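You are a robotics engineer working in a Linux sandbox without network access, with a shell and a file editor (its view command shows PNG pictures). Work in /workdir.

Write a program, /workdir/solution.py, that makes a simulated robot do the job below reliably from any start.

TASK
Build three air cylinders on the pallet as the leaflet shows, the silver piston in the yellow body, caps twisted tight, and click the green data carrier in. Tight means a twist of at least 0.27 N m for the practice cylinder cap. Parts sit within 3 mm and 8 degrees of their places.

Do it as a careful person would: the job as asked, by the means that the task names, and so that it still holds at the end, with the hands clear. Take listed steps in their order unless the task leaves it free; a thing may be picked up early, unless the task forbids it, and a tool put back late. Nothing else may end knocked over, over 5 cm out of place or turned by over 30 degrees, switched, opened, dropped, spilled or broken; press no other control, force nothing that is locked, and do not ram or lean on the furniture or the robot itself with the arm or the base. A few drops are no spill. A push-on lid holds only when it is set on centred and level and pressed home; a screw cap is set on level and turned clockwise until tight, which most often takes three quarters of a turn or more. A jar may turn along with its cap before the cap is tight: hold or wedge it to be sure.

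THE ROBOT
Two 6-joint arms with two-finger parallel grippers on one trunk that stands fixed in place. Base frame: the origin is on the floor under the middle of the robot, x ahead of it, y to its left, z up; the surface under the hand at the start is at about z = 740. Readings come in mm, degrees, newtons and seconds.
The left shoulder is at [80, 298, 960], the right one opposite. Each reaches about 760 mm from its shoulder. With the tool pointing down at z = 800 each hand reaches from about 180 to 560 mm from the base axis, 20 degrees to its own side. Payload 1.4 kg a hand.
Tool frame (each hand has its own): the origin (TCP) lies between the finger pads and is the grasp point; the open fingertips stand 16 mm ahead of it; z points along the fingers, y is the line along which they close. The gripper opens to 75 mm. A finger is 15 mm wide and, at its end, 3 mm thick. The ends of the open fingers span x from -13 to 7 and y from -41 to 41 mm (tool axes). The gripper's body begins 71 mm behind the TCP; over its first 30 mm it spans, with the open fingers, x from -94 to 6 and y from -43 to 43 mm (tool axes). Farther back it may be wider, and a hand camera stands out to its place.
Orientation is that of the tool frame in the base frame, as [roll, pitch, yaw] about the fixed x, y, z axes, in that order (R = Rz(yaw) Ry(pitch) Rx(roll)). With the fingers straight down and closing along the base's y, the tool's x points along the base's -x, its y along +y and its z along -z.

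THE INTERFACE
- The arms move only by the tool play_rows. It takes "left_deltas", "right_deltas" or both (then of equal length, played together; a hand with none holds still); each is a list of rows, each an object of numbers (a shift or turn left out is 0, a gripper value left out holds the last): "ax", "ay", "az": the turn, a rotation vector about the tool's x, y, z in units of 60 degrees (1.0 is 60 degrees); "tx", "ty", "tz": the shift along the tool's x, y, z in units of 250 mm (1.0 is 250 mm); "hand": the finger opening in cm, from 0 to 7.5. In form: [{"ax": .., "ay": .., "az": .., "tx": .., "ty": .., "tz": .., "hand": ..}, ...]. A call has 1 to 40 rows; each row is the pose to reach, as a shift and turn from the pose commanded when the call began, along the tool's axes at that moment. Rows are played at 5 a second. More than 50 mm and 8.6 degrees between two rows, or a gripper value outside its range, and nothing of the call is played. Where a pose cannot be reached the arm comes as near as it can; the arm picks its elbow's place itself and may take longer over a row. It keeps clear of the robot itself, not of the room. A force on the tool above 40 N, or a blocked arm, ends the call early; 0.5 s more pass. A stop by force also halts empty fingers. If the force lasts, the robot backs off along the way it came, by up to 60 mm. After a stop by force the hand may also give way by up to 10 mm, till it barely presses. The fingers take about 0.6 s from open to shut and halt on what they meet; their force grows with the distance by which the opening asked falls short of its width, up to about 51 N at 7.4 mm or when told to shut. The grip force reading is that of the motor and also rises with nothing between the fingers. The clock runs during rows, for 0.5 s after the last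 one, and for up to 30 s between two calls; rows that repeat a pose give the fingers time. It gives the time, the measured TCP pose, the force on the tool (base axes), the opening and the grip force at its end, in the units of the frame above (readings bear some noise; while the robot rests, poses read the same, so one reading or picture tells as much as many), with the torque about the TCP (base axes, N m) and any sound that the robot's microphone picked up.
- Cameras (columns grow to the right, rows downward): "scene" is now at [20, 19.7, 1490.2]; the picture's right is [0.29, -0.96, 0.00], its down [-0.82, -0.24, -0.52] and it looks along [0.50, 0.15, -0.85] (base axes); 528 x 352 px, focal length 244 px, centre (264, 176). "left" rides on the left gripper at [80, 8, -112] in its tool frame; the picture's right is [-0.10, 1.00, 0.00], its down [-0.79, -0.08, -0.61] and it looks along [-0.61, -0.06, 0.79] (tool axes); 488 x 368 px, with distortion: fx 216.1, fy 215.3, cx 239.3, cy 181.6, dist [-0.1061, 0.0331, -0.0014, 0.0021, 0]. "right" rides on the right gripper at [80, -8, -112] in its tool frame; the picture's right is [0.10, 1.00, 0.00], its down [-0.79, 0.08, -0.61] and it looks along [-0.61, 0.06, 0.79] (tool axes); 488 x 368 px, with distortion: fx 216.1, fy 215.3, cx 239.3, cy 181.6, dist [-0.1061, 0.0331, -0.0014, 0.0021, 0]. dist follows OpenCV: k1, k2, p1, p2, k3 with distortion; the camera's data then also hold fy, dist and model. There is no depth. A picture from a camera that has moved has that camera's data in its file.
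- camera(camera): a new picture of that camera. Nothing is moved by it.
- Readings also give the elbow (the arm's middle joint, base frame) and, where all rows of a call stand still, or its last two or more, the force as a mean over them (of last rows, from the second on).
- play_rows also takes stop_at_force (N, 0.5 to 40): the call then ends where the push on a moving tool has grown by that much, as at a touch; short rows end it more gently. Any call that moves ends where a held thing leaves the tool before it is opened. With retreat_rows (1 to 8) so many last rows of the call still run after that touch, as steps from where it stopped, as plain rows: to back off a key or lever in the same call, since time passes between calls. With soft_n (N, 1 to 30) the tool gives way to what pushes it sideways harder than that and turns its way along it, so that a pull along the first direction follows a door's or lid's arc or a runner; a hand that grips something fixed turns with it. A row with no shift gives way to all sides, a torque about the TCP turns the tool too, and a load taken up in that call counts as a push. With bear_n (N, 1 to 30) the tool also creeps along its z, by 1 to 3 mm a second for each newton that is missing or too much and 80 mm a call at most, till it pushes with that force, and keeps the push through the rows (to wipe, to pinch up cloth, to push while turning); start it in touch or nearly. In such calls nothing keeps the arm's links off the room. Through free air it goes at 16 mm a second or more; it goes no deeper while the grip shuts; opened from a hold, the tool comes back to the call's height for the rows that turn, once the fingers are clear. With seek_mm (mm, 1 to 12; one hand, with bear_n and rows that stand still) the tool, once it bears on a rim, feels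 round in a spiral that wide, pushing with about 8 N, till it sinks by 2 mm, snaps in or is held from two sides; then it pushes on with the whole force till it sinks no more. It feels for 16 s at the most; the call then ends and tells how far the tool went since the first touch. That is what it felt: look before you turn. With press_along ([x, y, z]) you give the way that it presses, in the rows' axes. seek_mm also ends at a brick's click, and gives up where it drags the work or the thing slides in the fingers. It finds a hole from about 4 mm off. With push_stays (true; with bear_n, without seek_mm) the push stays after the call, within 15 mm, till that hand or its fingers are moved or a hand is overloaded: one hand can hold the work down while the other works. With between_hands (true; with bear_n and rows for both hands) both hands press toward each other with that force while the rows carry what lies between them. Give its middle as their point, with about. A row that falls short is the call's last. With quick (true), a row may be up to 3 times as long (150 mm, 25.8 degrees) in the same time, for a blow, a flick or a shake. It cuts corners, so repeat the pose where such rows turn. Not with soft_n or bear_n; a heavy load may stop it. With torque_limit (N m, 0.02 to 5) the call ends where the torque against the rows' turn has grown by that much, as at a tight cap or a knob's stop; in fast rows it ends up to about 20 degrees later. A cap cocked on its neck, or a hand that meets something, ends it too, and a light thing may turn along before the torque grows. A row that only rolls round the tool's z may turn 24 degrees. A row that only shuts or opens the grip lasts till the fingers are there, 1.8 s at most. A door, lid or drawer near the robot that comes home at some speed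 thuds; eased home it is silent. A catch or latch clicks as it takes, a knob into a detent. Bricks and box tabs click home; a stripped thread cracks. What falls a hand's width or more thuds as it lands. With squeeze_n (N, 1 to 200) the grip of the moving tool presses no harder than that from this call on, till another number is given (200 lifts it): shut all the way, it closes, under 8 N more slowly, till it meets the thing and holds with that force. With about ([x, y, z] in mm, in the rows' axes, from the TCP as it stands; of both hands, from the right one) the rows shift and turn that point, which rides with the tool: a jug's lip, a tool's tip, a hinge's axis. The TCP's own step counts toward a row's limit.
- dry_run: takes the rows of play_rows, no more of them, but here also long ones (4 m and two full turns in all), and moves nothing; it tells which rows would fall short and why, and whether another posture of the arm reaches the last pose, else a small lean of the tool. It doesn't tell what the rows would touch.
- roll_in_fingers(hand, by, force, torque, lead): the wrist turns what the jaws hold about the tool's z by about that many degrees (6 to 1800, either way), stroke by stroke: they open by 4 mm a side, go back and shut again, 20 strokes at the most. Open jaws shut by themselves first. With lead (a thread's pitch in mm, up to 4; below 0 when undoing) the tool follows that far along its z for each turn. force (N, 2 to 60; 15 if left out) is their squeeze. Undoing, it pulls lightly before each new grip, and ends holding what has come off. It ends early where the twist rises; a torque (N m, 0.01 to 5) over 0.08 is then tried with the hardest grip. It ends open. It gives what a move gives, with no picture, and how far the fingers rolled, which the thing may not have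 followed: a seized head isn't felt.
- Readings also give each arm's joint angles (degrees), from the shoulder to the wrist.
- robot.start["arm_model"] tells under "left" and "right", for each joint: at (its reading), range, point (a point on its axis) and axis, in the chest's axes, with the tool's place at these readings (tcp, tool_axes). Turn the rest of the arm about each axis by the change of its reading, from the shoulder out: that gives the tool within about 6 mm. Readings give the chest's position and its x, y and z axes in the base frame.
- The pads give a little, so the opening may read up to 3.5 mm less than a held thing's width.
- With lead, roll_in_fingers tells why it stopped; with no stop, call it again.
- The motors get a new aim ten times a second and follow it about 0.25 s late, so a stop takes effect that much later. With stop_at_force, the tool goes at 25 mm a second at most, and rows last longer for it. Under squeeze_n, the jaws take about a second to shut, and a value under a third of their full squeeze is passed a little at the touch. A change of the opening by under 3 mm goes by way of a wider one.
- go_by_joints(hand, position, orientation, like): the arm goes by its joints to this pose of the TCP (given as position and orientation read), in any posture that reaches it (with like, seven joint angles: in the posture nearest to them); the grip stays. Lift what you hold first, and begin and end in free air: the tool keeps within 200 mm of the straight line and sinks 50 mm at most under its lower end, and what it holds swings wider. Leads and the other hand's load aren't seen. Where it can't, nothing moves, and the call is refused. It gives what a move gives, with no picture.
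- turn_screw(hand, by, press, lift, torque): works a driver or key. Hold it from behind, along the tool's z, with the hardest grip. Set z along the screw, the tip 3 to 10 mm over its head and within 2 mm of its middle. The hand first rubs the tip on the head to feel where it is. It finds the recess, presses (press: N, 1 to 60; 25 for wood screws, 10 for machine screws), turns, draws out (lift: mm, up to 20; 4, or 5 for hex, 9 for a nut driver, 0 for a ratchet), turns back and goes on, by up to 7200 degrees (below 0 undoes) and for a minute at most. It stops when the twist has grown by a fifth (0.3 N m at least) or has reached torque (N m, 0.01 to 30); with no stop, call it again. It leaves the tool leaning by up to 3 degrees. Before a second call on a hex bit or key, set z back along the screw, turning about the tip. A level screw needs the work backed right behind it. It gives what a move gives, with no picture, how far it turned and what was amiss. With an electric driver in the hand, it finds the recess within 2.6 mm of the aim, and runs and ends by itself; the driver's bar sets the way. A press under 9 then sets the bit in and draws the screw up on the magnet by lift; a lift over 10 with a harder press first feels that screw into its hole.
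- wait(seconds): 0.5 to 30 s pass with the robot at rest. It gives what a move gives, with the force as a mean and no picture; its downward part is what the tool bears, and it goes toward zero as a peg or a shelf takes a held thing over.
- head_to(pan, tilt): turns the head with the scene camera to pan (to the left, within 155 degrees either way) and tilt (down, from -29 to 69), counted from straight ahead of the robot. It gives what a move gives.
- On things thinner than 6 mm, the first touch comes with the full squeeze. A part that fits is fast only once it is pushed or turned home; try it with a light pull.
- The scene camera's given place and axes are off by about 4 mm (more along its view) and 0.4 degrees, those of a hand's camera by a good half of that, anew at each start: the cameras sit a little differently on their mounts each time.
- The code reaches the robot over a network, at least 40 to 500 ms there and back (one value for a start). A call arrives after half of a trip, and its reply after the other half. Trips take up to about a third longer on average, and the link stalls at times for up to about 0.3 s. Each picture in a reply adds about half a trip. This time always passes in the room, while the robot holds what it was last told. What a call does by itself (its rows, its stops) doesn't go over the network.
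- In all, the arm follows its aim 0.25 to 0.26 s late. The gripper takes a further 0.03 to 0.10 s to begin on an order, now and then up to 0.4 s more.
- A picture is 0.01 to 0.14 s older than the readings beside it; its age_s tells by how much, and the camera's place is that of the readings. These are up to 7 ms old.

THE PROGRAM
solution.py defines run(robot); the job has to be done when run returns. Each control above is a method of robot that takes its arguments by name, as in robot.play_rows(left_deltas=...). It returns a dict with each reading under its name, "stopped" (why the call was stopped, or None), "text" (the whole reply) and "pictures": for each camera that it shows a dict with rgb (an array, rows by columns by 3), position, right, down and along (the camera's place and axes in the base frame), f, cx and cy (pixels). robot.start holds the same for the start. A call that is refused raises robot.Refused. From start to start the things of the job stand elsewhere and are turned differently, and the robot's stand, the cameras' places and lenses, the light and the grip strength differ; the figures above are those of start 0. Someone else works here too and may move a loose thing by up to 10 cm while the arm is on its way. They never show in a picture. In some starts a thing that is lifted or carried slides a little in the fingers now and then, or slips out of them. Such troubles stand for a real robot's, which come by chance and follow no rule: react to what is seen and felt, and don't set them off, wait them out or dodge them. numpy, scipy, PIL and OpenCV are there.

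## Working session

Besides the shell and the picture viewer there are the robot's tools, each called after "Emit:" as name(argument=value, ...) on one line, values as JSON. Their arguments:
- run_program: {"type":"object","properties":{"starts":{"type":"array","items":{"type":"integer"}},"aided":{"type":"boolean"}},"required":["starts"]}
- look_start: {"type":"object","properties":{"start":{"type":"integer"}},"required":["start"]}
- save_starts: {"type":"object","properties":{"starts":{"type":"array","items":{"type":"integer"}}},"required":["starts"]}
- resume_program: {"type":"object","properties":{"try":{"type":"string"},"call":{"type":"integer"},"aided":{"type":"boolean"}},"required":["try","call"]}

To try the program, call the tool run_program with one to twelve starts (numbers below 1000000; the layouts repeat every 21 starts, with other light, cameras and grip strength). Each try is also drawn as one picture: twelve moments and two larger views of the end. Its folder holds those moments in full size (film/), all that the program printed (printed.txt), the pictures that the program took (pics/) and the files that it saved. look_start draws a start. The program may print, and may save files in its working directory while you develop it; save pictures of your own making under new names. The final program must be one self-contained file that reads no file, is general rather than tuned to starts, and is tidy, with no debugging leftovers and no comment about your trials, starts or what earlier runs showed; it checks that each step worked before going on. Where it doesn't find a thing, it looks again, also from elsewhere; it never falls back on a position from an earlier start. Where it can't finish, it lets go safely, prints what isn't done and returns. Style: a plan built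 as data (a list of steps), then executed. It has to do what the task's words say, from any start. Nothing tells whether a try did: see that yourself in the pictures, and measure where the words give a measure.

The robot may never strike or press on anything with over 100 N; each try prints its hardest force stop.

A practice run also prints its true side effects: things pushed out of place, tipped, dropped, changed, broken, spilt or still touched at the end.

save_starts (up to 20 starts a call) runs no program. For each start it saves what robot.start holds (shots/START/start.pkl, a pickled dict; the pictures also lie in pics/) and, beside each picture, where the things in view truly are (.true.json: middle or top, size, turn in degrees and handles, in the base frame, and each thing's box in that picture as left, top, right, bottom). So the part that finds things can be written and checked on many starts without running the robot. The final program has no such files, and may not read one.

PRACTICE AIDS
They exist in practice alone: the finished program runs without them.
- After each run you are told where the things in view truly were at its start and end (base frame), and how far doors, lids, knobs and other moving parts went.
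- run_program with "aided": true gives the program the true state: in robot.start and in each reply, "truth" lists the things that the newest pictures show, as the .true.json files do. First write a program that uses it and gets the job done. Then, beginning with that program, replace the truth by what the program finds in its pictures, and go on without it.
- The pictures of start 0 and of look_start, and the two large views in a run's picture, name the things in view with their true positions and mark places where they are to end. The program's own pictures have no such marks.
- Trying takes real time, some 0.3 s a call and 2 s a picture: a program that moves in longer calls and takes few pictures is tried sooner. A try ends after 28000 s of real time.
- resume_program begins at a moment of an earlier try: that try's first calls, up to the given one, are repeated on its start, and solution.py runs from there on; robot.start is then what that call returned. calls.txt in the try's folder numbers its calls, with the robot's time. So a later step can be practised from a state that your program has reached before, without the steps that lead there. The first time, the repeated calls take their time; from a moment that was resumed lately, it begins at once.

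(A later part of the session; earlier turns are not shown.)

```bash
cd /workdir; ls -la . src tools runs; wc -l src/*.py tools/*.py; cat src/a_base.py src/b_arm.py
```

```text
.:
total 44
drwxr-xr-x  9 agent agent 4096 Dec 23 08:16 .
drwxr-xr-x 22 root  root  4096 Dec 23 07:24 ..
drwxr-xr-x  2 agent agent 4096 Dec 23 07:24 pics
drwxr-xr-x 13 agent agent 4096 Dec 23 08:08 runs
drwxr-xr-x 23 agent agent 4096 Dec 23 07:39 shots
-rw-r--r--  1 agent agent 5512 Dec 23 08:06 solution.py
drwxr-xr-x  2 agent agent 4096 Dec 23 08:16 src
drwxr-xr-x  3 agent agent 4096 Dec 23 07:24 start0
drwxr-xr-x  2 agent agent 4096 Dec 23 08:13 tmp
drwxr-xr-x  2 agent agent 4096 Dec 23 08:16 tools

runs:
total 52
drwxr-xr-x 13 agent agent 4096 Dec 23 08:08 .
drwxr-xr-x  9 agent agent 4096 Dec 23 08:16 ..
drwxr-xr-x  3 agent agent 4096 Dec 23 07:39 003_start3
drwxr-xr-x  4 agent agent 4096 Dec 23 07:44 004_start3
drwxr-xr-x  4 agent agent 4096 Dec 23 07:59 005_start17
drwxr-xr-x  4 agent agent 4096 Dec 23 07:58 005_start3
drwxr-xr-x  4 agent agent 4096 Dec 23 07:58 005_start9
drwxr-xr-x  4 agent agent 4096 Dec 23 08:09 006_start13
drwxr-xr-x  4 agent agent 4096 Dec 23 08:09 006_start15
drwxr-xr-x  4 agent agent 4096 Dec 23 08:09 006_start2
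drwxr-xr-x  4 agent agent 4096 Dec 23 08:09 006_start4
drwxr-xr-x  4 agent agent 4096 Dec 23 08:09 006_start6
drwxr-xr-x  4 agent agent 4096 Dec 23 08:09 006_start7

src:
total 48
drwxr-xr-x 2 agent agent  4096 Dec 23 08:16 .
drwxr-xr-x 9 agent agent  4096 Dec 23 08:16 ..
-rw-r--r-- 1 agent agent  3984 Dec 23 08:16 a_base.py
-rw-r--r-- 1 agent agent 10505 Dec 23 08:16 b_arm.py
-rw-r--r-- 1 agent agent 10889 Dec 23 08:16 c_view.py
-rw-r--r-- 1 agent agent  9234 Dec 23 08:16 d_things.py

tools:
total 36
drwxr-xr-x 2 agent agent 4096 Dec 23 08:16 .
drwxr-xr-x 9 agent agent 4096 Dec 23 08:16 ..
-rw-r--r-- 1 agent agent 1593 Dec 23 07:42 base.py
-rw-r--r-- 1 agent agent 1183 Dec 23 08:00 cam.py
-rw-r--r-- 1 agent agent 2175 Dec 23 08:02 edge.py
-rw-r--r-- 1 agent agent 1904 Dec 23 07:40 kin.py
-rw-r--r-- 1 agent agent  536 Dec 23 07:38 lay.py
-rw-r--r-- 1 agent agent 2922 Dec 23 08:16 rep.py
-rw-r--r-- 1 agent agent  746 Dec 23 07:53 sheet.py
  124 src/a_base.py
  194 src/b_arm.py
  214 src/c_view.py
  195 src/d_things.py
   30 tools/base.py
   20 tools/cam.py
   37 tools/edge.py
   38 tools/kin.py
   11 tools/lay.py
   56 tools/rep.py
   14 tools/sheet.py
  933 total
"""Builds three air cylinders on the pallet and clicks the data carrier in.

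Lengths are in mm and angles in radians unless a name says otherwise. One Gaussian belief holds
the errors of both arms and of the cameras together with the pose of every thing; each picture
sharpens it by fitting the things' edges. The job itself is the list PLAN at the end of the file.
"""
from dataclasses import dataclass, field

import cv2
import numpy as np
from scipy.spatial.transform import Rotation

DEG = np.pi / 180
UP = np.array([0.0, 0.0, 1.0])
TABLE = 740.0


class Trouble(Exception):
    """A step did not work out."""


# ---------------------------------------------------------------- geometry

def rot(vector):
    return Rotation.from_rotvec(vector).as_matrix()


def turn_of(matrix):
    return Rotation.from_matrix(matrix).as_rotvec()


def norm(v):
    return np.linalg.norm(v, axis=-1)


def unit(v):
    v = np.asarray(v, float)
    return v / (norm(v)[..., None] + 1e-12)


def wrap(angle):
    return (angle + np.pi) % (2 * np.pi) - np.pi


def lean_of(axis):
    """The angle between an axis and the vertical."""
    return np.arccos(np.clip(axis[2], -1, 1))


def turn_between(a, b):
    """The shortest rotation that takes direction a to direction b."""
    cross = np.cross(a, b)
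    return rot(unit(cross) * np.arctan2(norm(cross), a @ b))


def tool_axes(yaw, tilt):
    """Fingers down and closing across the heading yaw; tilt swings their tips along it."""
    return rot(UP * yaw) @ rot([0, -tilt, 0]) @ np.diag([-1.0, 1.0, -1.0])


def carried(twists, arm):
    """Twists (6 x n: shift, turn) taken about a point that lies arm away."""
    return np.vstack([twists[:3] + np.cross(twists[3:].T, arm).T, twists[3:]])


def turned(axes, twists):
    return np.vstack([axes @ twists[:3], axes @ twists[3:]])


class Belief:
    """A Gaussian over named blocks of unknowns."""

    def __init__(self):
        self.mean, self.cov, self.place = np.zeros(0), np.zeros((0, 0)), {}

    def __getitem__(self, key):
        return self.mean[self.place[key]]

    def put(self, key, mean, sigma):
        """Starts a block afresh; sigma is a list of deviations or a covariance."""
        if key not in self.place:
            self.place[key] = slice(len(self.mean), len(self.mean) + len(mean))
            self.mean, self.cov = np.pad(self.mean, (0, len(mean))), np.pad(self.cov, (0, len(mean)))
        self.fade(key, 0.0, sigma)
        self.mean[self.place[key]] = mean

    def fade(self, key, keep, sigma):
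        """Lets a block forget: keep is the share of it that stays."""
        at = self.place[key]
        self.mean[at] *= keep
        self.cov[at] *= keep
        self.cov[:, at] *= keep
        self.loosen(key, sigma, 1 - keep ** 2)

    def loosen(self, key, sigma, share=1.0):
        at, sigma = self.place[key], np.asarray(sigma, float)
        self.cov[at, at] += share * (sigma if sigma.ndim == 2 else np.diag(sigma ** 2))

    def derive(self, key, mean, slopes):
        """Makes a block a linear function of what is believed now."""
        at, cross = self.place[key], slopes @ self.cov
        own = cross @ slopes.T
        self.cov[at], self.cov[:, at] = cross, cross.T
        self.cov[at, at] = own
        self.mean[at] = mean

    def slopes(self, parts):
        """One matrix over all unknowns from the matrices of single blocks."""
        matrix = np.zeros((len(next(iter(parts.values()))), len(self.mean)))
        for key, part in parts.items():
            matrix[:, self.place[key]] += part
        return matrix

    def spread(self, slopes):
        return slopes @ self.cov @ slopes.T

    def learn(self, slopes, miss, noise):
        """Takes in that slopes @ (truth - mean) was measured as miss, with covariance noise."""
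        gain = self.cov @ slopes.T @ np.linalg.inv(self.spread(slopes) + noise)
        self.mean += gain @ miss
        self.cov -= gain @ slopes @ self.cov
        self.cov = (self.cov + self.cov.T) / 2


# ---------------------------------------------------------------- the arms

JOINTS = [0, 1, 3, 4, 5, 6]
MIDDLE = np.array([0, 40, 80, 60, 90, 0]) * DEG
FRICTION = np.array([[0.40, 1.55, 0.60, 1.15, 1.0, 0.85], [0.40, 1.85, 1.20, 1.15, 1.0, 0.85]]) * DEG
STIFFNESS = np.array([80, 80, 80, 10, 10, 10]) * 1000.0
PLAY = 0.12 * DEG
# How the true joint angles differ from their readings: offset, scale, sag and wind-up.
JOINT_ERROR = np.array([[0, 0, 0, 0, 0, 0], [0, 0, 0, 0, 0, 0], [0, 0, 0, 0.4, 0.2, 0],
                        [-0.14, -0.04, -0.02, -0.03, -0.11, -0.06]])
JOINT_DOUBT = np.array([[1.5, 1.2, 1.5, 1.8, 1.8, 2.0], [1.4, 1.2, 0.8, 0.7, 0.6, 0.3], [0, 0.1, 0.1, 0.4, 0.3, 0],
                        [0.03] * 6])
# Errors of the build: the mounting's shift and lean, link lengths, skew of the axes.
BUILD_DOUBT = np.r_[6, 6, 3, 0.9 * DEG, 0.9 * DEG, [2.5] * 3, [1.5] * 3, [0.2 * DEG] * 10]
WOBBLE = np.r_[np.array([0.05, 0.06, 0.08, 0.08, 0.08, 0.08]) * DEG, 0.6, 0.6, 0.6]
MOUNT_DOUBT = np.r_[2.3, 2.0, 2.3, [0.25 * DEG] * 3]


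class Arm:
    """One arm: its kinematics, what is believed of its errors, and moves that allow for friction."""

    def __init__(self, robot, belief, name):
        self.robot, self.belief, self.name = robot, belief, name
        self.side = 1 if name == "left" else -1
        model, chest = robot.start["arm_model"][name], np.array(robot.start["chest position"])
        self.zero = np.array(model["at"])[JOINTS] * DEG
        self.limits = np.array(model["range"])[JOINTS] * DEG
        self.points, self.axes = np.array(model["point"])[JOINTS] + chest, unit(np.array(model["axis"])[JOINTS])
        self.tool = np.array(model["tcp"]) + chest, rot(turn_of(np.array(model["tool_axes"]).T))
        belief.put((name, "joints"), JOINT_ERROR.ravel(), JOINT_DOUBT.ravel())
        for key, doubt in (("build", BUILD_DOUBT), ("wobble", WOBBLE), ("mount", MOUNT_DOUBT)):
            belief.put((name, key), 0 * doubt, doubt)
        self.q, self.slack, self.lag = self.zero, np.zeros(6), FRICTION.copy()
        self.take(robot.start)
        self.aim, self.opening, self.held = self.q, self.width, None
        place, axes = self.chain(self.q)[:2]
        eye, sight = camera_pose(robot.start["pictures"][name])
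        self.mount = axes.T @ (eye - place), axes.T @ sight

    # -- kinematics

    def chain(self, q):
        """The tool's place and axes, and each joint's point and axis, at joint angles q."""
        turns = rot(self.axes * (q - self.zero)[:, None])
        axes, shift, points, directions = np.eye(3), np.zeros(3), [], []
        for point, axis, turn in zip(self.points, self.axes, turns):
            points.append(axes @ point + shift)
            directions.append(axes @ axis)
            axes, shift = axes @ turn, shift + axes @ (point - turn @ point)
        return axes @ self.tool[0] + shift, axes @ self.tool[1], np.array(points), np.array(directions)

    def jacobian(self, q):
        place, axes, points, directions = self.chain(q)
        return place, axes, np.vstack([np.cross(directions, place - points).T, directions.T])

    def solve(self, place, axes, seed=None):
        """Joint angles for a pose of the model's tool, and whether they reach it."""
        q = self.facing(place) if seed is None else seed
        weight = np.r_[1, 1, 1, 200, 200, 200]
        for _ in range(30):
            at, now, slopes = self.jacobian(q)
            miss, slopes = np.r_[place - at, turn_of(axes @ now.T)] * weight, slopes * weight[:, None]
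            if norm(miss) < 0.02:
                break
            step = np.linalg.solve(slopes.T @ slopes + 9 * np.eye(6), slopes.T @ miss)
            q = np.clip(q + step * min(1, 0.4 / abs(step).max()), *self.limits.T)
        return q, norm(miss) < 0.5

    def heading(self, place):
        """The direction from the shoulder to a place."""
        return np.arctan2(*(place[:2] - self.points[0, :2])[::-1])

    def facing(self, place):
        return MIDDLE + np.r_[self.heading(place) * self.axes[0, 2], np.zeros(5)]

    def true_pose(self, q=None, with_slopes=False):
        """Where the tool is believed truly to be at readings q, and how that hangs on the belief."""
        here = q is None
        q = self.q if here else q
        place, _, points, directions = self.chain(q)
        masses = [1.2, 0.9, 0.4, 0.4, 0.8]
        centres = [points[1:3].mean(0), points[2:4].mean(0), points[3], points[4], 0.6 * points[5] + 0.4 * place]
        borne = np.array([[1, 1, 1, 1, 1]] * 2 + [[0, 1, 1, 1, 1], [0, 0, 0, 1, 1]] + [[0, 0, 0, 0, 1]] * 2) * masses
        weight = (np.cross(borne @ centres - borne.sum(1)[:, None] * points, -9.81e-3 * UP) * directions).sum(1)
        causes = np.array([np.ones(6), q - MIDDLE, weight, here * (self.aim - q) / DEG]) * DEG
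        wobble, joints = self.belief[self.name, "wobble"], self.belief[self.name, "joints"].reshape(4, 6)
        error = (causes * joints).sum(0) + wobble[:6]
        error[0] -= here * PLAY * self.slack[0]
        place, axes, points, directions = self.chain(q + error)
        shifts = np.vstack([np.eye(3), unit(np.diff(points, axis=0)[1:4]), directions[4],
                            np.cross(directions[4], directions[3]), np.cross(directions[4], directions[5])])
        across = unit(np.cross(directions[1:], np.diff(points, axis=0)))
        skews = np.vstack([np.eye(3)[:2], across, np.cross(across, directions[1:])])
        pivots = np.vstack([points[[0, 0]], points[1:], points[1:]])
        shifts, skews = np.hstack([shifts, 0 * shifts]), np.hstack([np.cross(skews, place - pivots), skews])
        build = np.vstack([shifts[:3], skews[:2], shifts[3:], skews[2:]]).T
        twist = build @ self.belief[self.name, "build"]
        pose = place + twist[:3] + wobble[6:], rot(twist[3:]) @ axes
        if not with_slopes:
            return pose
        moves = np.vstack([np.cross(directions, place - points).T, directions.T])
        return pose + (self.belief.slopes({(self.name, "joints"): np.hstack([moves * cause for cause in causes]),
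                                           (self.name, "build"): build,
                                           (self.name, "wobble"): np.hstack([moves, np.eye(6, 3)])}),)

    def joints_for(self, place, axes, seed=None):
        """The readings at which the tool truly has this pose, and whether the arm reaches it."""
        q = self.solve(place, axes, seed)[0] if seed is None else seed
        for _ in range(3):
            (true_place, true_axes), (model_place, model_axes) = self.true_pose(q), self.chain(q)[:2]
            q, reached = self.solve(place - true_place + model_place, axes @ true_axes.T @ model_axes, q)
        return q, reached

    # -- readings

    def moved_to(self, q):
        step = q - self.q
        self.slack = np.clip(self.slack + step / PLAY, -1, 1)
        self.belief.fade((self.name, "wobble"), np.exp(-np.sqrt(norm(step) / 2)), WOBBLE)
        self.q = q

    def take(self, reply):
        axes = Rotation.from_euler("xyz", reply[self.name + "_orientation"], degrees=True).as_matrix()
        seed = np.array(reply[self.name + "_joint angles"])[JOINTS] * DEG
        self.moved_to(self.solve(np.array(reply[self.name + "_position"]), axes, seed)[0])
        self.width = reply[self.name + "_gripper_width"]
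        self.force = np.array(reply[self.name + "_contact_force"])
        self.reply = reply

    def take_camera(self, picture):
        eye, sight = camera_pose(picture)
        axes = sight @ self.mount[1].T
        self.moved_to(self.solve(eye - axes @ self.mount[0], axes, self.q)[0])

    # -- moving

    def rows(self, aims):
        """The commanded joint angles aims as poses, filled in so that no step is too long."""
        poses, last = [self.chain(self.aim)[:2]], self.aim
        for aim in aims:
            place, axes = self.chain(aim)[:2]
            count = int(max(norm(place - poses[-1][0]) / 45, norm(turn_of(axes @ poses[-1][1].T)) / (8 * DEG))) + 1
            for share in np.arange(1, count + 1) / count:
                q = last + (aim - last) * share
                poses.append(self.chain(q)[:2] + (q,))
            last = aim
        return poses[1:]

    def play(self, aims, opening=None, **options):
        """Commands a series of joint angles. The reply tells whether the call was stopped."""
        poses = self.rows([np.clip(aim, *self.limits.T) for aim in aims])
        self.opening = self.opening if opening is None else opening
        for first in range(0, len(poses), 40):
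            origin, frame = self.chain(self.aim)[:2]
            rows = [dict(zip(("tx", "ty", "tz", "ax", "ay", "az"),
                             np.r_[frame.T @ (place - origin) / 250, turn_of(frame.T @ axes) / (60 * DEG)].tolist()))
                    for place, axes, _ in poses[first:first + 40]]
            if opening is not None:
                rows = [dict(row, hand=float(opening) / 10) for row in rows]
            reply = self.robot.play_rows(**{self.name + "_deltas": rows}, **options)
            self.aim = poses[first:first + 40][-1][2]
            self.take(reply)
            if reply["stopped"]:
                break
        return reply

    def pulling(self, direction):
        """How far the command must lead each joint to move it in the given direction."""
        return np.where(direction > 0, self.lag[0], -self.lag[1]) * abs(direction)

    def follow(self, path, opening=None, **options):
        """Moves through a series of readings, leading each joint by its friction."""
        start, last, lead, aims = self.q, self.q, self.aim - self.q, []
        direction = np.zeros(6)
        for q in path:
            step = q - last
            direction = np.where(abs(step) > 0.02 * DEG, np.sign(step), direction)
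            lead = np.where(direction != 0, self.pulling(direction), lead)
            aims.append(q + lead)
            last = q
        reply = self.play(aims + aims[-1:], opening, **options)
        return reply

    def line(self, place, axes, step=30.0):
        """Readings along the straight way from the tool's true pose to another."""
        origin, frame = self.true_pose(self.q)
        turn = turn_of(axes @ frame.T)
        count = int(max(norm(place - origin) / step, norm(turn) / (6 * DEG))) + 1
        path = [self.q]
        for share in np.arange(1, count + 1) / count:
            path.append(self.joints_for(origin + (place - origin) * share, rot(turn * share) @ frame, path[-1])[0])
        return path[1:]
```

```bash
cd /workdir; cat src/c_view.py src/d_things.py
```

```text
# ---------------------------------------------------------------- pictures

GREY = np.ones(3) / 3
EITHER = np.zeros(3)
LENS_DOUBT = np.array([0.006, 1.0, 1.0])
# A finger as x, thickness and z in the tool's axes.
FINGER = np.array([(6, 0, 17), (-6, 0, 17), (6, 3, 17), (-6, 3, 17), (9, 4, -5), (-20, 4, -5), (11, 15, -40),
                   (-45, 15, -40), (12, 0, -66), (-62, 0, -62), (12, 22, -64), (-62, 22, -62)], float)


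def camera_pose(picture):
    return np.array(picture["position"], float), rot(turn_of(np.array([picture[k] for k in ("right", "down", "along")]).T))


def sample(image, pixels):
    """The image's values at pixel places of any shape."""
    flat = pixels.reshape(-1, 2).astype(np.float32)
    flat = np.pad(flat, ((0, -len(flat) % 512), (0, 0))).reshape(-1, 512, 2)
    values = cv2.remap(image, flat, None, cv2.INTER_LINEAR, borderMode=cv2.BORDER_REPLICATE)
    return values.reshape((-1,) + image.shape[2:])[:pixels.size // 2].reshape(pixels.shape[:-1] + image.shape[2:])


class View:
    """A picture with its camera, which is the scene's or rides on an arm."""

    def __init__(self, picture, belief, arm=None):
        self.rgb, self.belief, self.arm = np.asarray(picture["rgb"]), belief, arm
        self.given = camera_pose(picture)
        self.focal = np.array([picture["f"], picture.get("fy", picture["f"])])
        self.centre, self.dist = np.array([picture["cx"], picture["cy"]]), np.array(picture.get("dist", np.zeros(5)))
        self.hidden = np.ones(self.rgb.shape[:2], np.float32)
        self.hidden[3:-3, 3:-3] = 0
        if arm:
            self.hide_gripper()
        image = cv2.GaussianBlur(self.rgb.astype(np.float32), (0, 0), 0.7)
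        self.image = image / np.float32(self.table_colour(image))
        self.slopes = {}

    def table_colour(self, image):
        """The commonest pale grey of the picture, which stands for white."""
        pixels = image[self.hidden == 0][::7]
        pixels = pixels[(pixels.min(1) > 0.7 * pixels.max(1)) & (pixels.mean(1) > 45)]
        return np.median(pixels, axis=0) if len(pixels) > 50 else np.full(3, 128.0)

    def hide_gripper(self):
        mask = np.zeros(self.hidden.shape, np.uint8)
        eye, sight, _ = self.pose(self.arm)
        for side in (1, -1):
            pixels = self.pixels((FINGER * [1, side, 1] + [0, side * self.arm.width / 2, 0] - eye) @ sight)
            cv2.fillConvexPoly(mask, cv2.convexHull(np.int32(pixels.round())), 1)
        cv2.fillConvexPoly(mask, np.int32([(88, 240), (402, 240), (350, 368), (135, 368)]), 1)
        self.hidden = np.maximum(self.hidden, cv2.dilate(mask, np.ones((7, 7), np.uint8)))

    def pose(self, holder=None):
        """The camera's place, axes and their slopes: in the base frame, or in that of its own tool."""
        if self.arm is None:
            error = self.belief["scene"]
            return self.given[0] + error[:3], rot(error[3:]) @ self.given[1], self.belief.slopes({"scene": np.eye(6)})
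        error, slopes = self.belief[self.arm.name, "mount"], self.belief.slopes({(self.arm.name, "mount"): np.eye(6)})
        eye, sight = self.arm.mount[0] + error[:3], rot(error[3:]) @ self.arm.mount[1]
        if holder is self.arm:
            return eye, sight, slopes
        place, axes, tool_slopes = self.arm.true_pose(with_slopes=True)
        return place + axes @ eye, axes @ sight, carried(tool_slopes, axes @ eye) + turned(axes, slopes)

    def pixels(self, points):
        """Where points given in the camera's axes fall in the picture."""
        depth = np.maximum(points[..., 2], 1)
        x, y = np.clip(points[..., 0] / depth, -2, 2), np.clip(points[..., 1] / depth, -2, 2)
        k1, k2, p1, p2, k3 = self.dist
        r2 = x * x + y * y
        scale = 1 + r2 * (k1 + r2 * (k2 + r2 * k3))
        return self.centre + self.focal * np.stack([x * scale + 2 * p1 * x * y + p2 * (r2 + 2 * x * x),
                                                    y * scale + p1 * (r2 + 2 * y * y) + 2 * p2 * x * y], -1)

    def project(self, points):
        eye, sight, _ = self.pose()
        return self.pixels((np.asarray(points, float) - eye) @ sight)

    def relative(self, thing):
        """A thing's place and axes in the camera's axes, and their slopes."""
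        own = thing.holder is not None and thing.holder is self.arm
        eye, sight, camera_slopes = self.pose(thing.holder if own else None)
        place, axes, slopes = thing.local_pose() if own else thing.pose(with_slopes=True)
        return (place - eye) @ sight, sight.T @ axes, turned(sight.T, slopes - carried(camera_slopes, place - eye))

    def gradient(self, blur):
        if blur not in self.slopes:
            image = cv2.GaussianBlur(self.image, (0, 0), blur)
            self.slopes[blur] = [cv2.Sobel(image, -1, *order) * (blur + 0.7) / 8 for order in ((1, 0), (0, 1))]
        return self.slopes[blur]


@dataclass
class Edges:
    """Points on a thing's edges, in its own axes. The picture's value along colour rises toward side."""
    points: np.ndarray
    tangents: np.ndarray
    sides: np.ndarray
    colours: np.ndarray

    @staticmethod
    def join(parts):
        return Edges(*(np.vstack([getattr(part, key) for part in parts]) for key in Edges.__annotations__))

    def __getitem__(self, which):
        return Edges(*(getattr(self, key)[which] for key in Edges.__annotations__))

    def in_picture(self, view, place, axes):
        """The points' pixels, and the edges' directions and normals there."""
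        pixels, ahead, aside = (view.pixels((self.points + 0.3 * way) @ axes.T + place)
                                for way in (0, self.tangents, self.sides))
        along = unit(ahead - pixels)
        normals = along[:, ::-1] * [-1, 1]
        return pixels, along, normals * np.where(((aside - pixels) * normals).sum(1) < 0, -1, 1)[:, None]


def ring(centre, radius, count, outward, colour):
    angles = np.arange(count) * 2 * np.pi / count
    out = np.c_[np.cos(angles), np.sin(angles), 0 * angles]
    return Edges(centre + radius * out, np.cross(UP, out), outward * out, np.tile(colour, (count, 1)))


def stroke(a, b, count, side, colour):
    a, b = np.array(a, float), np.array(b, float)
    return Edges(a + (b - a) * ((np.arange(count) + 0.5) / count)[:, None],
                 *(np.tile(v, (count, 1)) for v in (unit(b - a), unit(side), colour)))


def strength(change, colours):
    """How strongly a change of colour speaks for an edge of the expected kind."""
    return np.where(colours.any(-1), (change * colours).sum(-1), norm(change) / np.sqrt(3))


def find_edges(view, edges, place, axes, reach):
    """For each point the nearest clear edge across it: its pixel, the normal and a weight."""
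    pixels, along, normals = edges.in_picture(view, place, axes)
    steps = np.arange(-reach - 1, reach + 1.01, 0.5)
    grid = (pixels[:, None, None] + steps[:, None, None] * normals[:, None, None]
            + np.array([-1, 0, 1])[:, None] * along[:, None, None])
    values = sample(view.image, grid).mean(2)
    rise, steps = strength(values[:, 2:] - values[:, :-2], edges.colours[:, None]), steps[2:-2]
    before, here, after = rise[:, :-2], rise[:, 1:-1], rise[:, 2:]
    merit = (here >= before) * (here > after) * np.sqrt(np.maximum(here, 0)) * np.exp(-0.8 * (steps / reach) ** 2)
    best = np.arange(len(pixels)), merit.argmax(1)
    offset = steps[best[1]] + 0.25 * (before - after)[best] / np.minimum((before - 2 * here + after)[best], -1e-6)
    found = pixels + normals * np.where(merit[best] > 0, offset, 0)[:, None]
    return found, normals, np.clip((here[best] - 0.005) / 0.025, 0, 1) * (merit[best] > 0)


def scatter(view, edges, place, axes, spread, count):
    """A few promising twists of a thing, picked from many that its spread allows."""
    edges = edges[::max(1, len(edges.points) // 90)]
    pixels, along, normals = edges.in_picture(view, place, axes)
    values, vectors = np.linalg.eigh(spread)
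    root = vectors * np.sqrt(np.maximum(values, 0))
    effect = pixel_slopes(view, edges.points @ axes.T, place).reshape(-1, 6) @ root / np.sqrt(len(pixels))
    sizes = np.linalg.svd(effect, compute_uv=False)
    if sizes[0] < 1.0:
        return [np.zeros(6)]
    number = int(np.clip(30 * np.prod(np.maximum(sizes * 1.6, 1)), 200, 12000))
    draws = np.random.default_rng(0).normal(size=(number, 6)) * 1.3
    twists = draws @ root.T
    spots = view.pixels(np.einsum("kij,nj->kni", rot(twists[:, 3:]), edges.points @ axes.T) + place + twists[:, None, :3])
    dx, dy = (sample(image, spots) for image in view.gradient(1.0 if number < 3000 else 1.8))
    across = strength(dx * normals[:, :1] + dy * normals[:, 1:], edges.colours)
    lengthwise = norm(dx * along[:, :1] + dy * along[:, 1:]) / np.sqrt(3)
    merit = ((across - lengthwise) / (abs(across) + lengthwise + 0.02) * (1 - sample(view.hidden, spots))).mean(1)
    merit -= 0.002 * (draws ** 2).sum(1)
    picks = []
    for _ in range(count):
        best = merit.argmax()
        picks.append(twists[best])
        merit[norm(spots - spots[best]).mean(1) < 3] = -9
    return picks


def pixel_slopes(view, arms, place):
    """How the pixels of points (arms from place, in the camera's axes) move with a twist about place."""
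    base = view.pixels(arms + place)
    by_shift = np.stack([view.pixels(arms + place + 0.01 * step) - base for step in np.eye(3)], -1) / 0.01
    return np.concatenate([by_shift, np.cross(arms[:, None], by_shift)], -1)


@dataclass
class Match:
    """A thing fitted to a picture: the twist from where it was believed, and how good the fit is."""
    twist: np.ndarray
    information: np.ndarray
    pull: np.ndarray
    quality: float
    count: int
    surprise: float


def refine(view, edges, place, axes, spread, twist, reaches=(4, 3, 2, 2)):
    """Fits the edges to the picture, starting from a twist and held by the spread."""
    prior = np.linalg.inv(spread + np.diag([1e-4] * 3 + [1e-9] * 3))
    for reach in reaches:
        now = place + twist[:3], rot(twist[3:]) @ axes
        found, normals, weights = find_edges(view, edges, *now, reach)
        seen = sample(view.hidden, found) < 0.1
        arms = edges.points @ now[1].T
        slopes = np.einsum("ni,nij->nj", normals, pixel_slopes(view, arms, now[0]))
        target = ((found - view.pixels(arms + now[0])) * normals).sum(1) + slopes @ twist
        for _ in range(4):
            miss = target - slopes @ twist
            trust = seen * weights / (1 + (miss / (0.3 * reach)) ** 2) / (0.5 + seen.sum() / 200)
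            information, pull = slopes.T @ (slopes * trust[:, None]), slopes.T @ (trust * target)
            twist = np.linalg.solve(information + prior, pull)
    agreement = weights * np.exp(-0.5 * ((target - slopes @ twist) / 0.8) ** 2)
    return Match(twist, information, pull, agreement[seen].sum() / (seen.sum() + 3), seen.sum(), twist @ prior @ twist)


# ---------------------------------------------------------------- the things

@dataclass
class Plate:
    """A flat carrier with round pockets (x, y, radius); its origin lies on the table."""
    half: tuple
    top: float
    pockets: list
    colour: np.ndarray = field(default_factory=lambda: EITHER)
    base: tuple = None
    label: tuple = None

    def edges(self, eye):
        parts = [ring(np.array([x, y, self.top - 0.5]), r, int(10 + 1.1 * r), 1, GREY) for x, y, r in self.pockets]
        for out in np.array([(1.0, 0, 0), (-1, 0, 0), (0, 1, 0), (0, -1, 0)]):
            def side(half, height, toward, colour):
                middle, run = out * (*half, 0) + height * UP, np.cross(UP, out) * (half[0] - 11, half[1] - 11, 0)
                return stroke(middle - run, middle + run, int(norm(run) / 4), toward, colour)
            facing = eye @ out > abs(out[:2]) @ self.half + 15
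            parts.append(side(self.half, self.top, -out, GREY if facing else self.colour))
            if facing and self.base:
                parts += [side(self.base[:2], 0, -UP, GREY), side(self.half, self.base[2], UP, GREY)]
            elif facing:
                parts.append(side(self.half, 0, -UP, EITHER))
        if self.label:
            x0, x1, y0, y1 = self.label
            corners = np.array([(x0, y0, self.top), (x1, y0, self.top), (x1, y1, self.top), (x0, y1, self.top)])
            for a, b in zip(corners, np.roll(corners, -1, 0)):
                gap = 1.5 * unit(b - a)
                parts.append(stroke(a + gap, b - gap, int(norm(b - a) / 4) + 1, np.cross(UP, b - a), GREY))
        return Edges.join(parts)

    def contains(self, points, margin=0.0):
        return ((abs(points[..., :2]) < np.add(self.half, margin)).all(-1)
                & (points[..., 2] < self.top + margin) & (points[..., 2] > -margin))

    @property
    def radius(self):
        return norm(np.array(self.half))


@dataclass
class Round:
    """A part made of tubes (inner radius, outer radius, foot, top) about its z axis."""
    tubes: list
    rims: list
    colour: np.ndarray = field(default_factory=lambda: EITHER)

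    def edges(self, eye):
        parts = [ring(z * UP, r, int(12 + 1.3 * r), outward, colour) for r, z, outward, colour in self.rims]
        toward = unit(eye * [1, 1, 0])
        for _, r, foot, top in self.tubes:
            near = r / max(norm(eye[:2]), r + 1)
            if top - foot > 6 and norm(eye[:2]) > 0.3 * abs(eye[2] - top) + r:
                for sign in (1, -1):
                    out = toward * near + sign * np.cross(UP, toward) * np.sqrt(1 - near ** 2)
                    parts.append(stroke(r * out + (foot + 1) * UP, r * out + (top - 1) * UP, int((top - foot) / 3), -out, self.colour))
        edges = Edges.join(parts)
        rays = edges.points[:, None] + unit(eye - edges.points)[:, None] * np.arange(2.0, 60, 1.5)[:, None]
        return edges[~self.contains(rays, -0.25).any(1)]

    def contains(self, points, margin=0.0):
        r, z = norm(points[..., :2]), points[..., 2]
        return np.any([(r > (inner - margin if inner else -1)) & (r < outer + margin) & (z > foot - margin) & (z < top + margin)
                       for inner, outer, foot, top in self.tubes], axis=0)

    @property
    def radius(self):
        return max(tube[1] for tube in self.tubes)

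    @property
    def top(self):
        return max(tube[3] for tube in self.tubes)


class Fingers:
    """The outline of a hand's fingers, which shows how its camera sits."""

    def __init__(self, arm):
        self.holder, self.shape = arm, self

    def local_pose(self):
        return np.zeros(3), np.eye(3), np.zeros((6, len(self.holder.belief.mean)))

    def edges(self, eye):
        lines = [((-7.4, 0, 13), (-41.1, 0, -37), 14, (-1, 0, 0.6)), ((7, 2.7, 12), (8, 3.7, 2), 4, (0, 1, 0)),
                 ((9, 4.2, -10), (10, 13.05, -36), 10, (0, 1, 0)), ((10, 16, -42), (11, 20.7, -58), 8, (0, 1, 0)),
                 ((4.5, 0.5, 17.6), (4.5, 2.5, 17.6), 2, (0.3, 0, 1))]
        gap = np.array([0, self.holder.width / 2, 0])
        return Edges.join([stroke((a + gap) * flip, (b + gap) * flip, count, side * flip, GREY)
                           for a, b, count, side in lines for flip in np.array([(1, 1, 1), (1, -1, 1)])])


class Thing:
    """A thing and its believed pose: in the base frame, or in that of the tool that holds it."""

    def __init__(self, belief, name, shape):
        self.belief, self.name, self.shape = belief, name, shape
        self.holder, self.axes, self.known = None, np.eye(3), False
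        belief.put(self, np.zeros(6), np.zeros(6))

    def put(self, place, axes, sigma):
        self.axes, self.known = axes, True
        self.belief.put(self, np.r_[place, 0, 0, 0], sigma)

    def local_pose(self):
        values = self.belief[self]
        return values[:3].copy(), rot(values[3:]) @ self.axes, self.belief.slopes({self: np.eye(6)})

    def pose(self, with_slopes=False):
        if self.holder is None and not with_slopes:
            values = self.belief[self]
            return values[:3].copy(), rot(values[3:]) @ self.axes
        place, axes, slopes = self.local_pose()
        if self.holder:
            origin, frame, tool_slopes = self.holder.true_pose(with_slopes=True)
            slopes = turned(frame, slopes) + carried(tool_slopes, frame @ place)
            place, axes = origin + frame @ place, frame @ axes
        return (place, axes, slopes) if with_slopes else (place, axes)

    def contains(self, points, margin=0.0):
        place, axes = self.pose()
        return self.shape.contains((points - place) @ axes, margin)


def body(colour, bore):
    return Round([(20, 24, 0, 30), (bore, bore + 2.5, 0, 24), (0, 24, 0, 4)],
                 [(24, 30, -1, EITHER), (20, 30, 1, GREY), (24, 0, -1, EITHER)], colour)


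def piston(colour, radius):
    return Round([(0, radius, 0, 4), (0, 4.5, 4, 28)], [(radius, 0, -1, colour), (radius, 4, -1, colour), (4.5, 28, -1, colour)], colour)


RED, YELLOW, BLUE, GREEN = np.array([(1, -0.5, -0.5), (0.5, 0.5, -1), (-0.7, -0.2, 0.9), (-0.6, 1, -0.4)])
PALLET = Plate((108, 58), 26, [(x, 14, 25.5) for x in (-76, 0, 76)] + [(0, -40, 6.3)],
               base=(110, 60, 13), label=(27.6, 75.1, -48.9, -34.6))
SHELL_BOARD = Plate((110, 80), 14, [(x, -42, 25.3) for x in (-76, 0, 76)])
PISTON_BOARD = Plate((100, 80), 14, [(x, y, r) for x in (-74, 0, 74) for y, r in ((-50, 12.3), (0, 11))] + [(0, 50, 7)], GREY)
SHAPES = {
    "pallet": PALLET, "shell board": SHELL_BOARD, "piston board": PISTON_BOARD,
    "red body": body(RED, 12.5), "yellow body": body(YELLOW, 11), "white body": body(EITHER, 12.5),
    "black piston": piston(-GREY, 11.5), "silver piston": piston(EITHER, 10),
    "spring": Round([(0, 10, 0, 20)], [(10, 0, -1, EITHER), (10, 20, -1, EITHER)]),
    "cap": Round([(5.5, 24, 7, 12), (15, 19.5, 0, 7)], [(24, 12, -1, EITHER), (24, 7, -1, EITHER), (5.5, 12, 1, EITHER)], BLUE),
    "carrier": Round([(0, 10, 7, 19), (0, 6, 0, 7)], [(10, 19, -1, EITHER), (10, 7, -1, EITHER)], GREEN),
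}


def visible_edges(view, thing, place, axes, others):
    """The thing's edges that nothing hides from the camera."""
    edges = thing.shape.edges(-place @ axes)
    if isinstance(thing, Fingers):
        return edges
    eye, sight, _ = view.pose()
    points = (edges.points @ axes.T + place) @ sight.T + eye
    rays = points[:, None] + unit(eye - points)[:, None] * np.r_[3:30:3.0, 30:130:6.0][:, None]
    clear = np.ones(len(points), bool)
    for other in others:
        if other is not thing and other.known:
            clear &= ~other.contains(rays, 0.0 if isinstance(other.shape, Plate) else 1.5).any(1)
    return edges[clear]


def match(view, thing, others=()):
    """The best fit of a thing to the picture near where it is believed; None if too little shows."""
    place, axes, slopes = view.relative(thing)
    if place[2] < 20:
        return None
    spread = view.belief.spread(slopes)
    edges = visible_edges(view, thing, place, axes, others)
    if len(edges.points) < 12:
        return None
    fits = [refine(view, edges, place, axes, spread, twist) for twist in scatter(view, edges, place, axes, spread, 4)]
    best = max(fits, key=lambda fit: fit.quality * np.sqrt(fit.count) * (1 - 0.003 * fit.surprise))
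    edges = visible_edges(view, thing, place + best.twist[:3], rot(best.twist[3:]) @ axes, others)
    if len(edges.points) < 12:
        return None
    best = refine(view, edges, place, axes, spread, best.twist, (2.5, 2))
    return best if best.count >= 12 else None


def adopt(view, thing, fit):
    """Takes a fit into the belief."""
    belief, (place, axes, slopes) = view.belief, view.relative(thing)
    before = belief.mean.copy()
    for _ in range(3 if norm(fit.twist[3:]) > DEG else 1):
        now, turn, slopes = view.relative(thing)
        linear = np.r_[now - place, turn_of(turn @ axes.T)] - slopes @ (belief.mean - before)
        blend = belief.cov @ slopes.T @ np.linalg.inv(np.eye(6) + fit.information @ belief.spread(slopes))
        belief.mean = before + blend @ (fit.pull - fit.information @ linear)
    belief.cov -= blend @ fit.information @ slopes @ belief.cov
    belief.cov = (belief.cov + belief.cov.T) / 2
```

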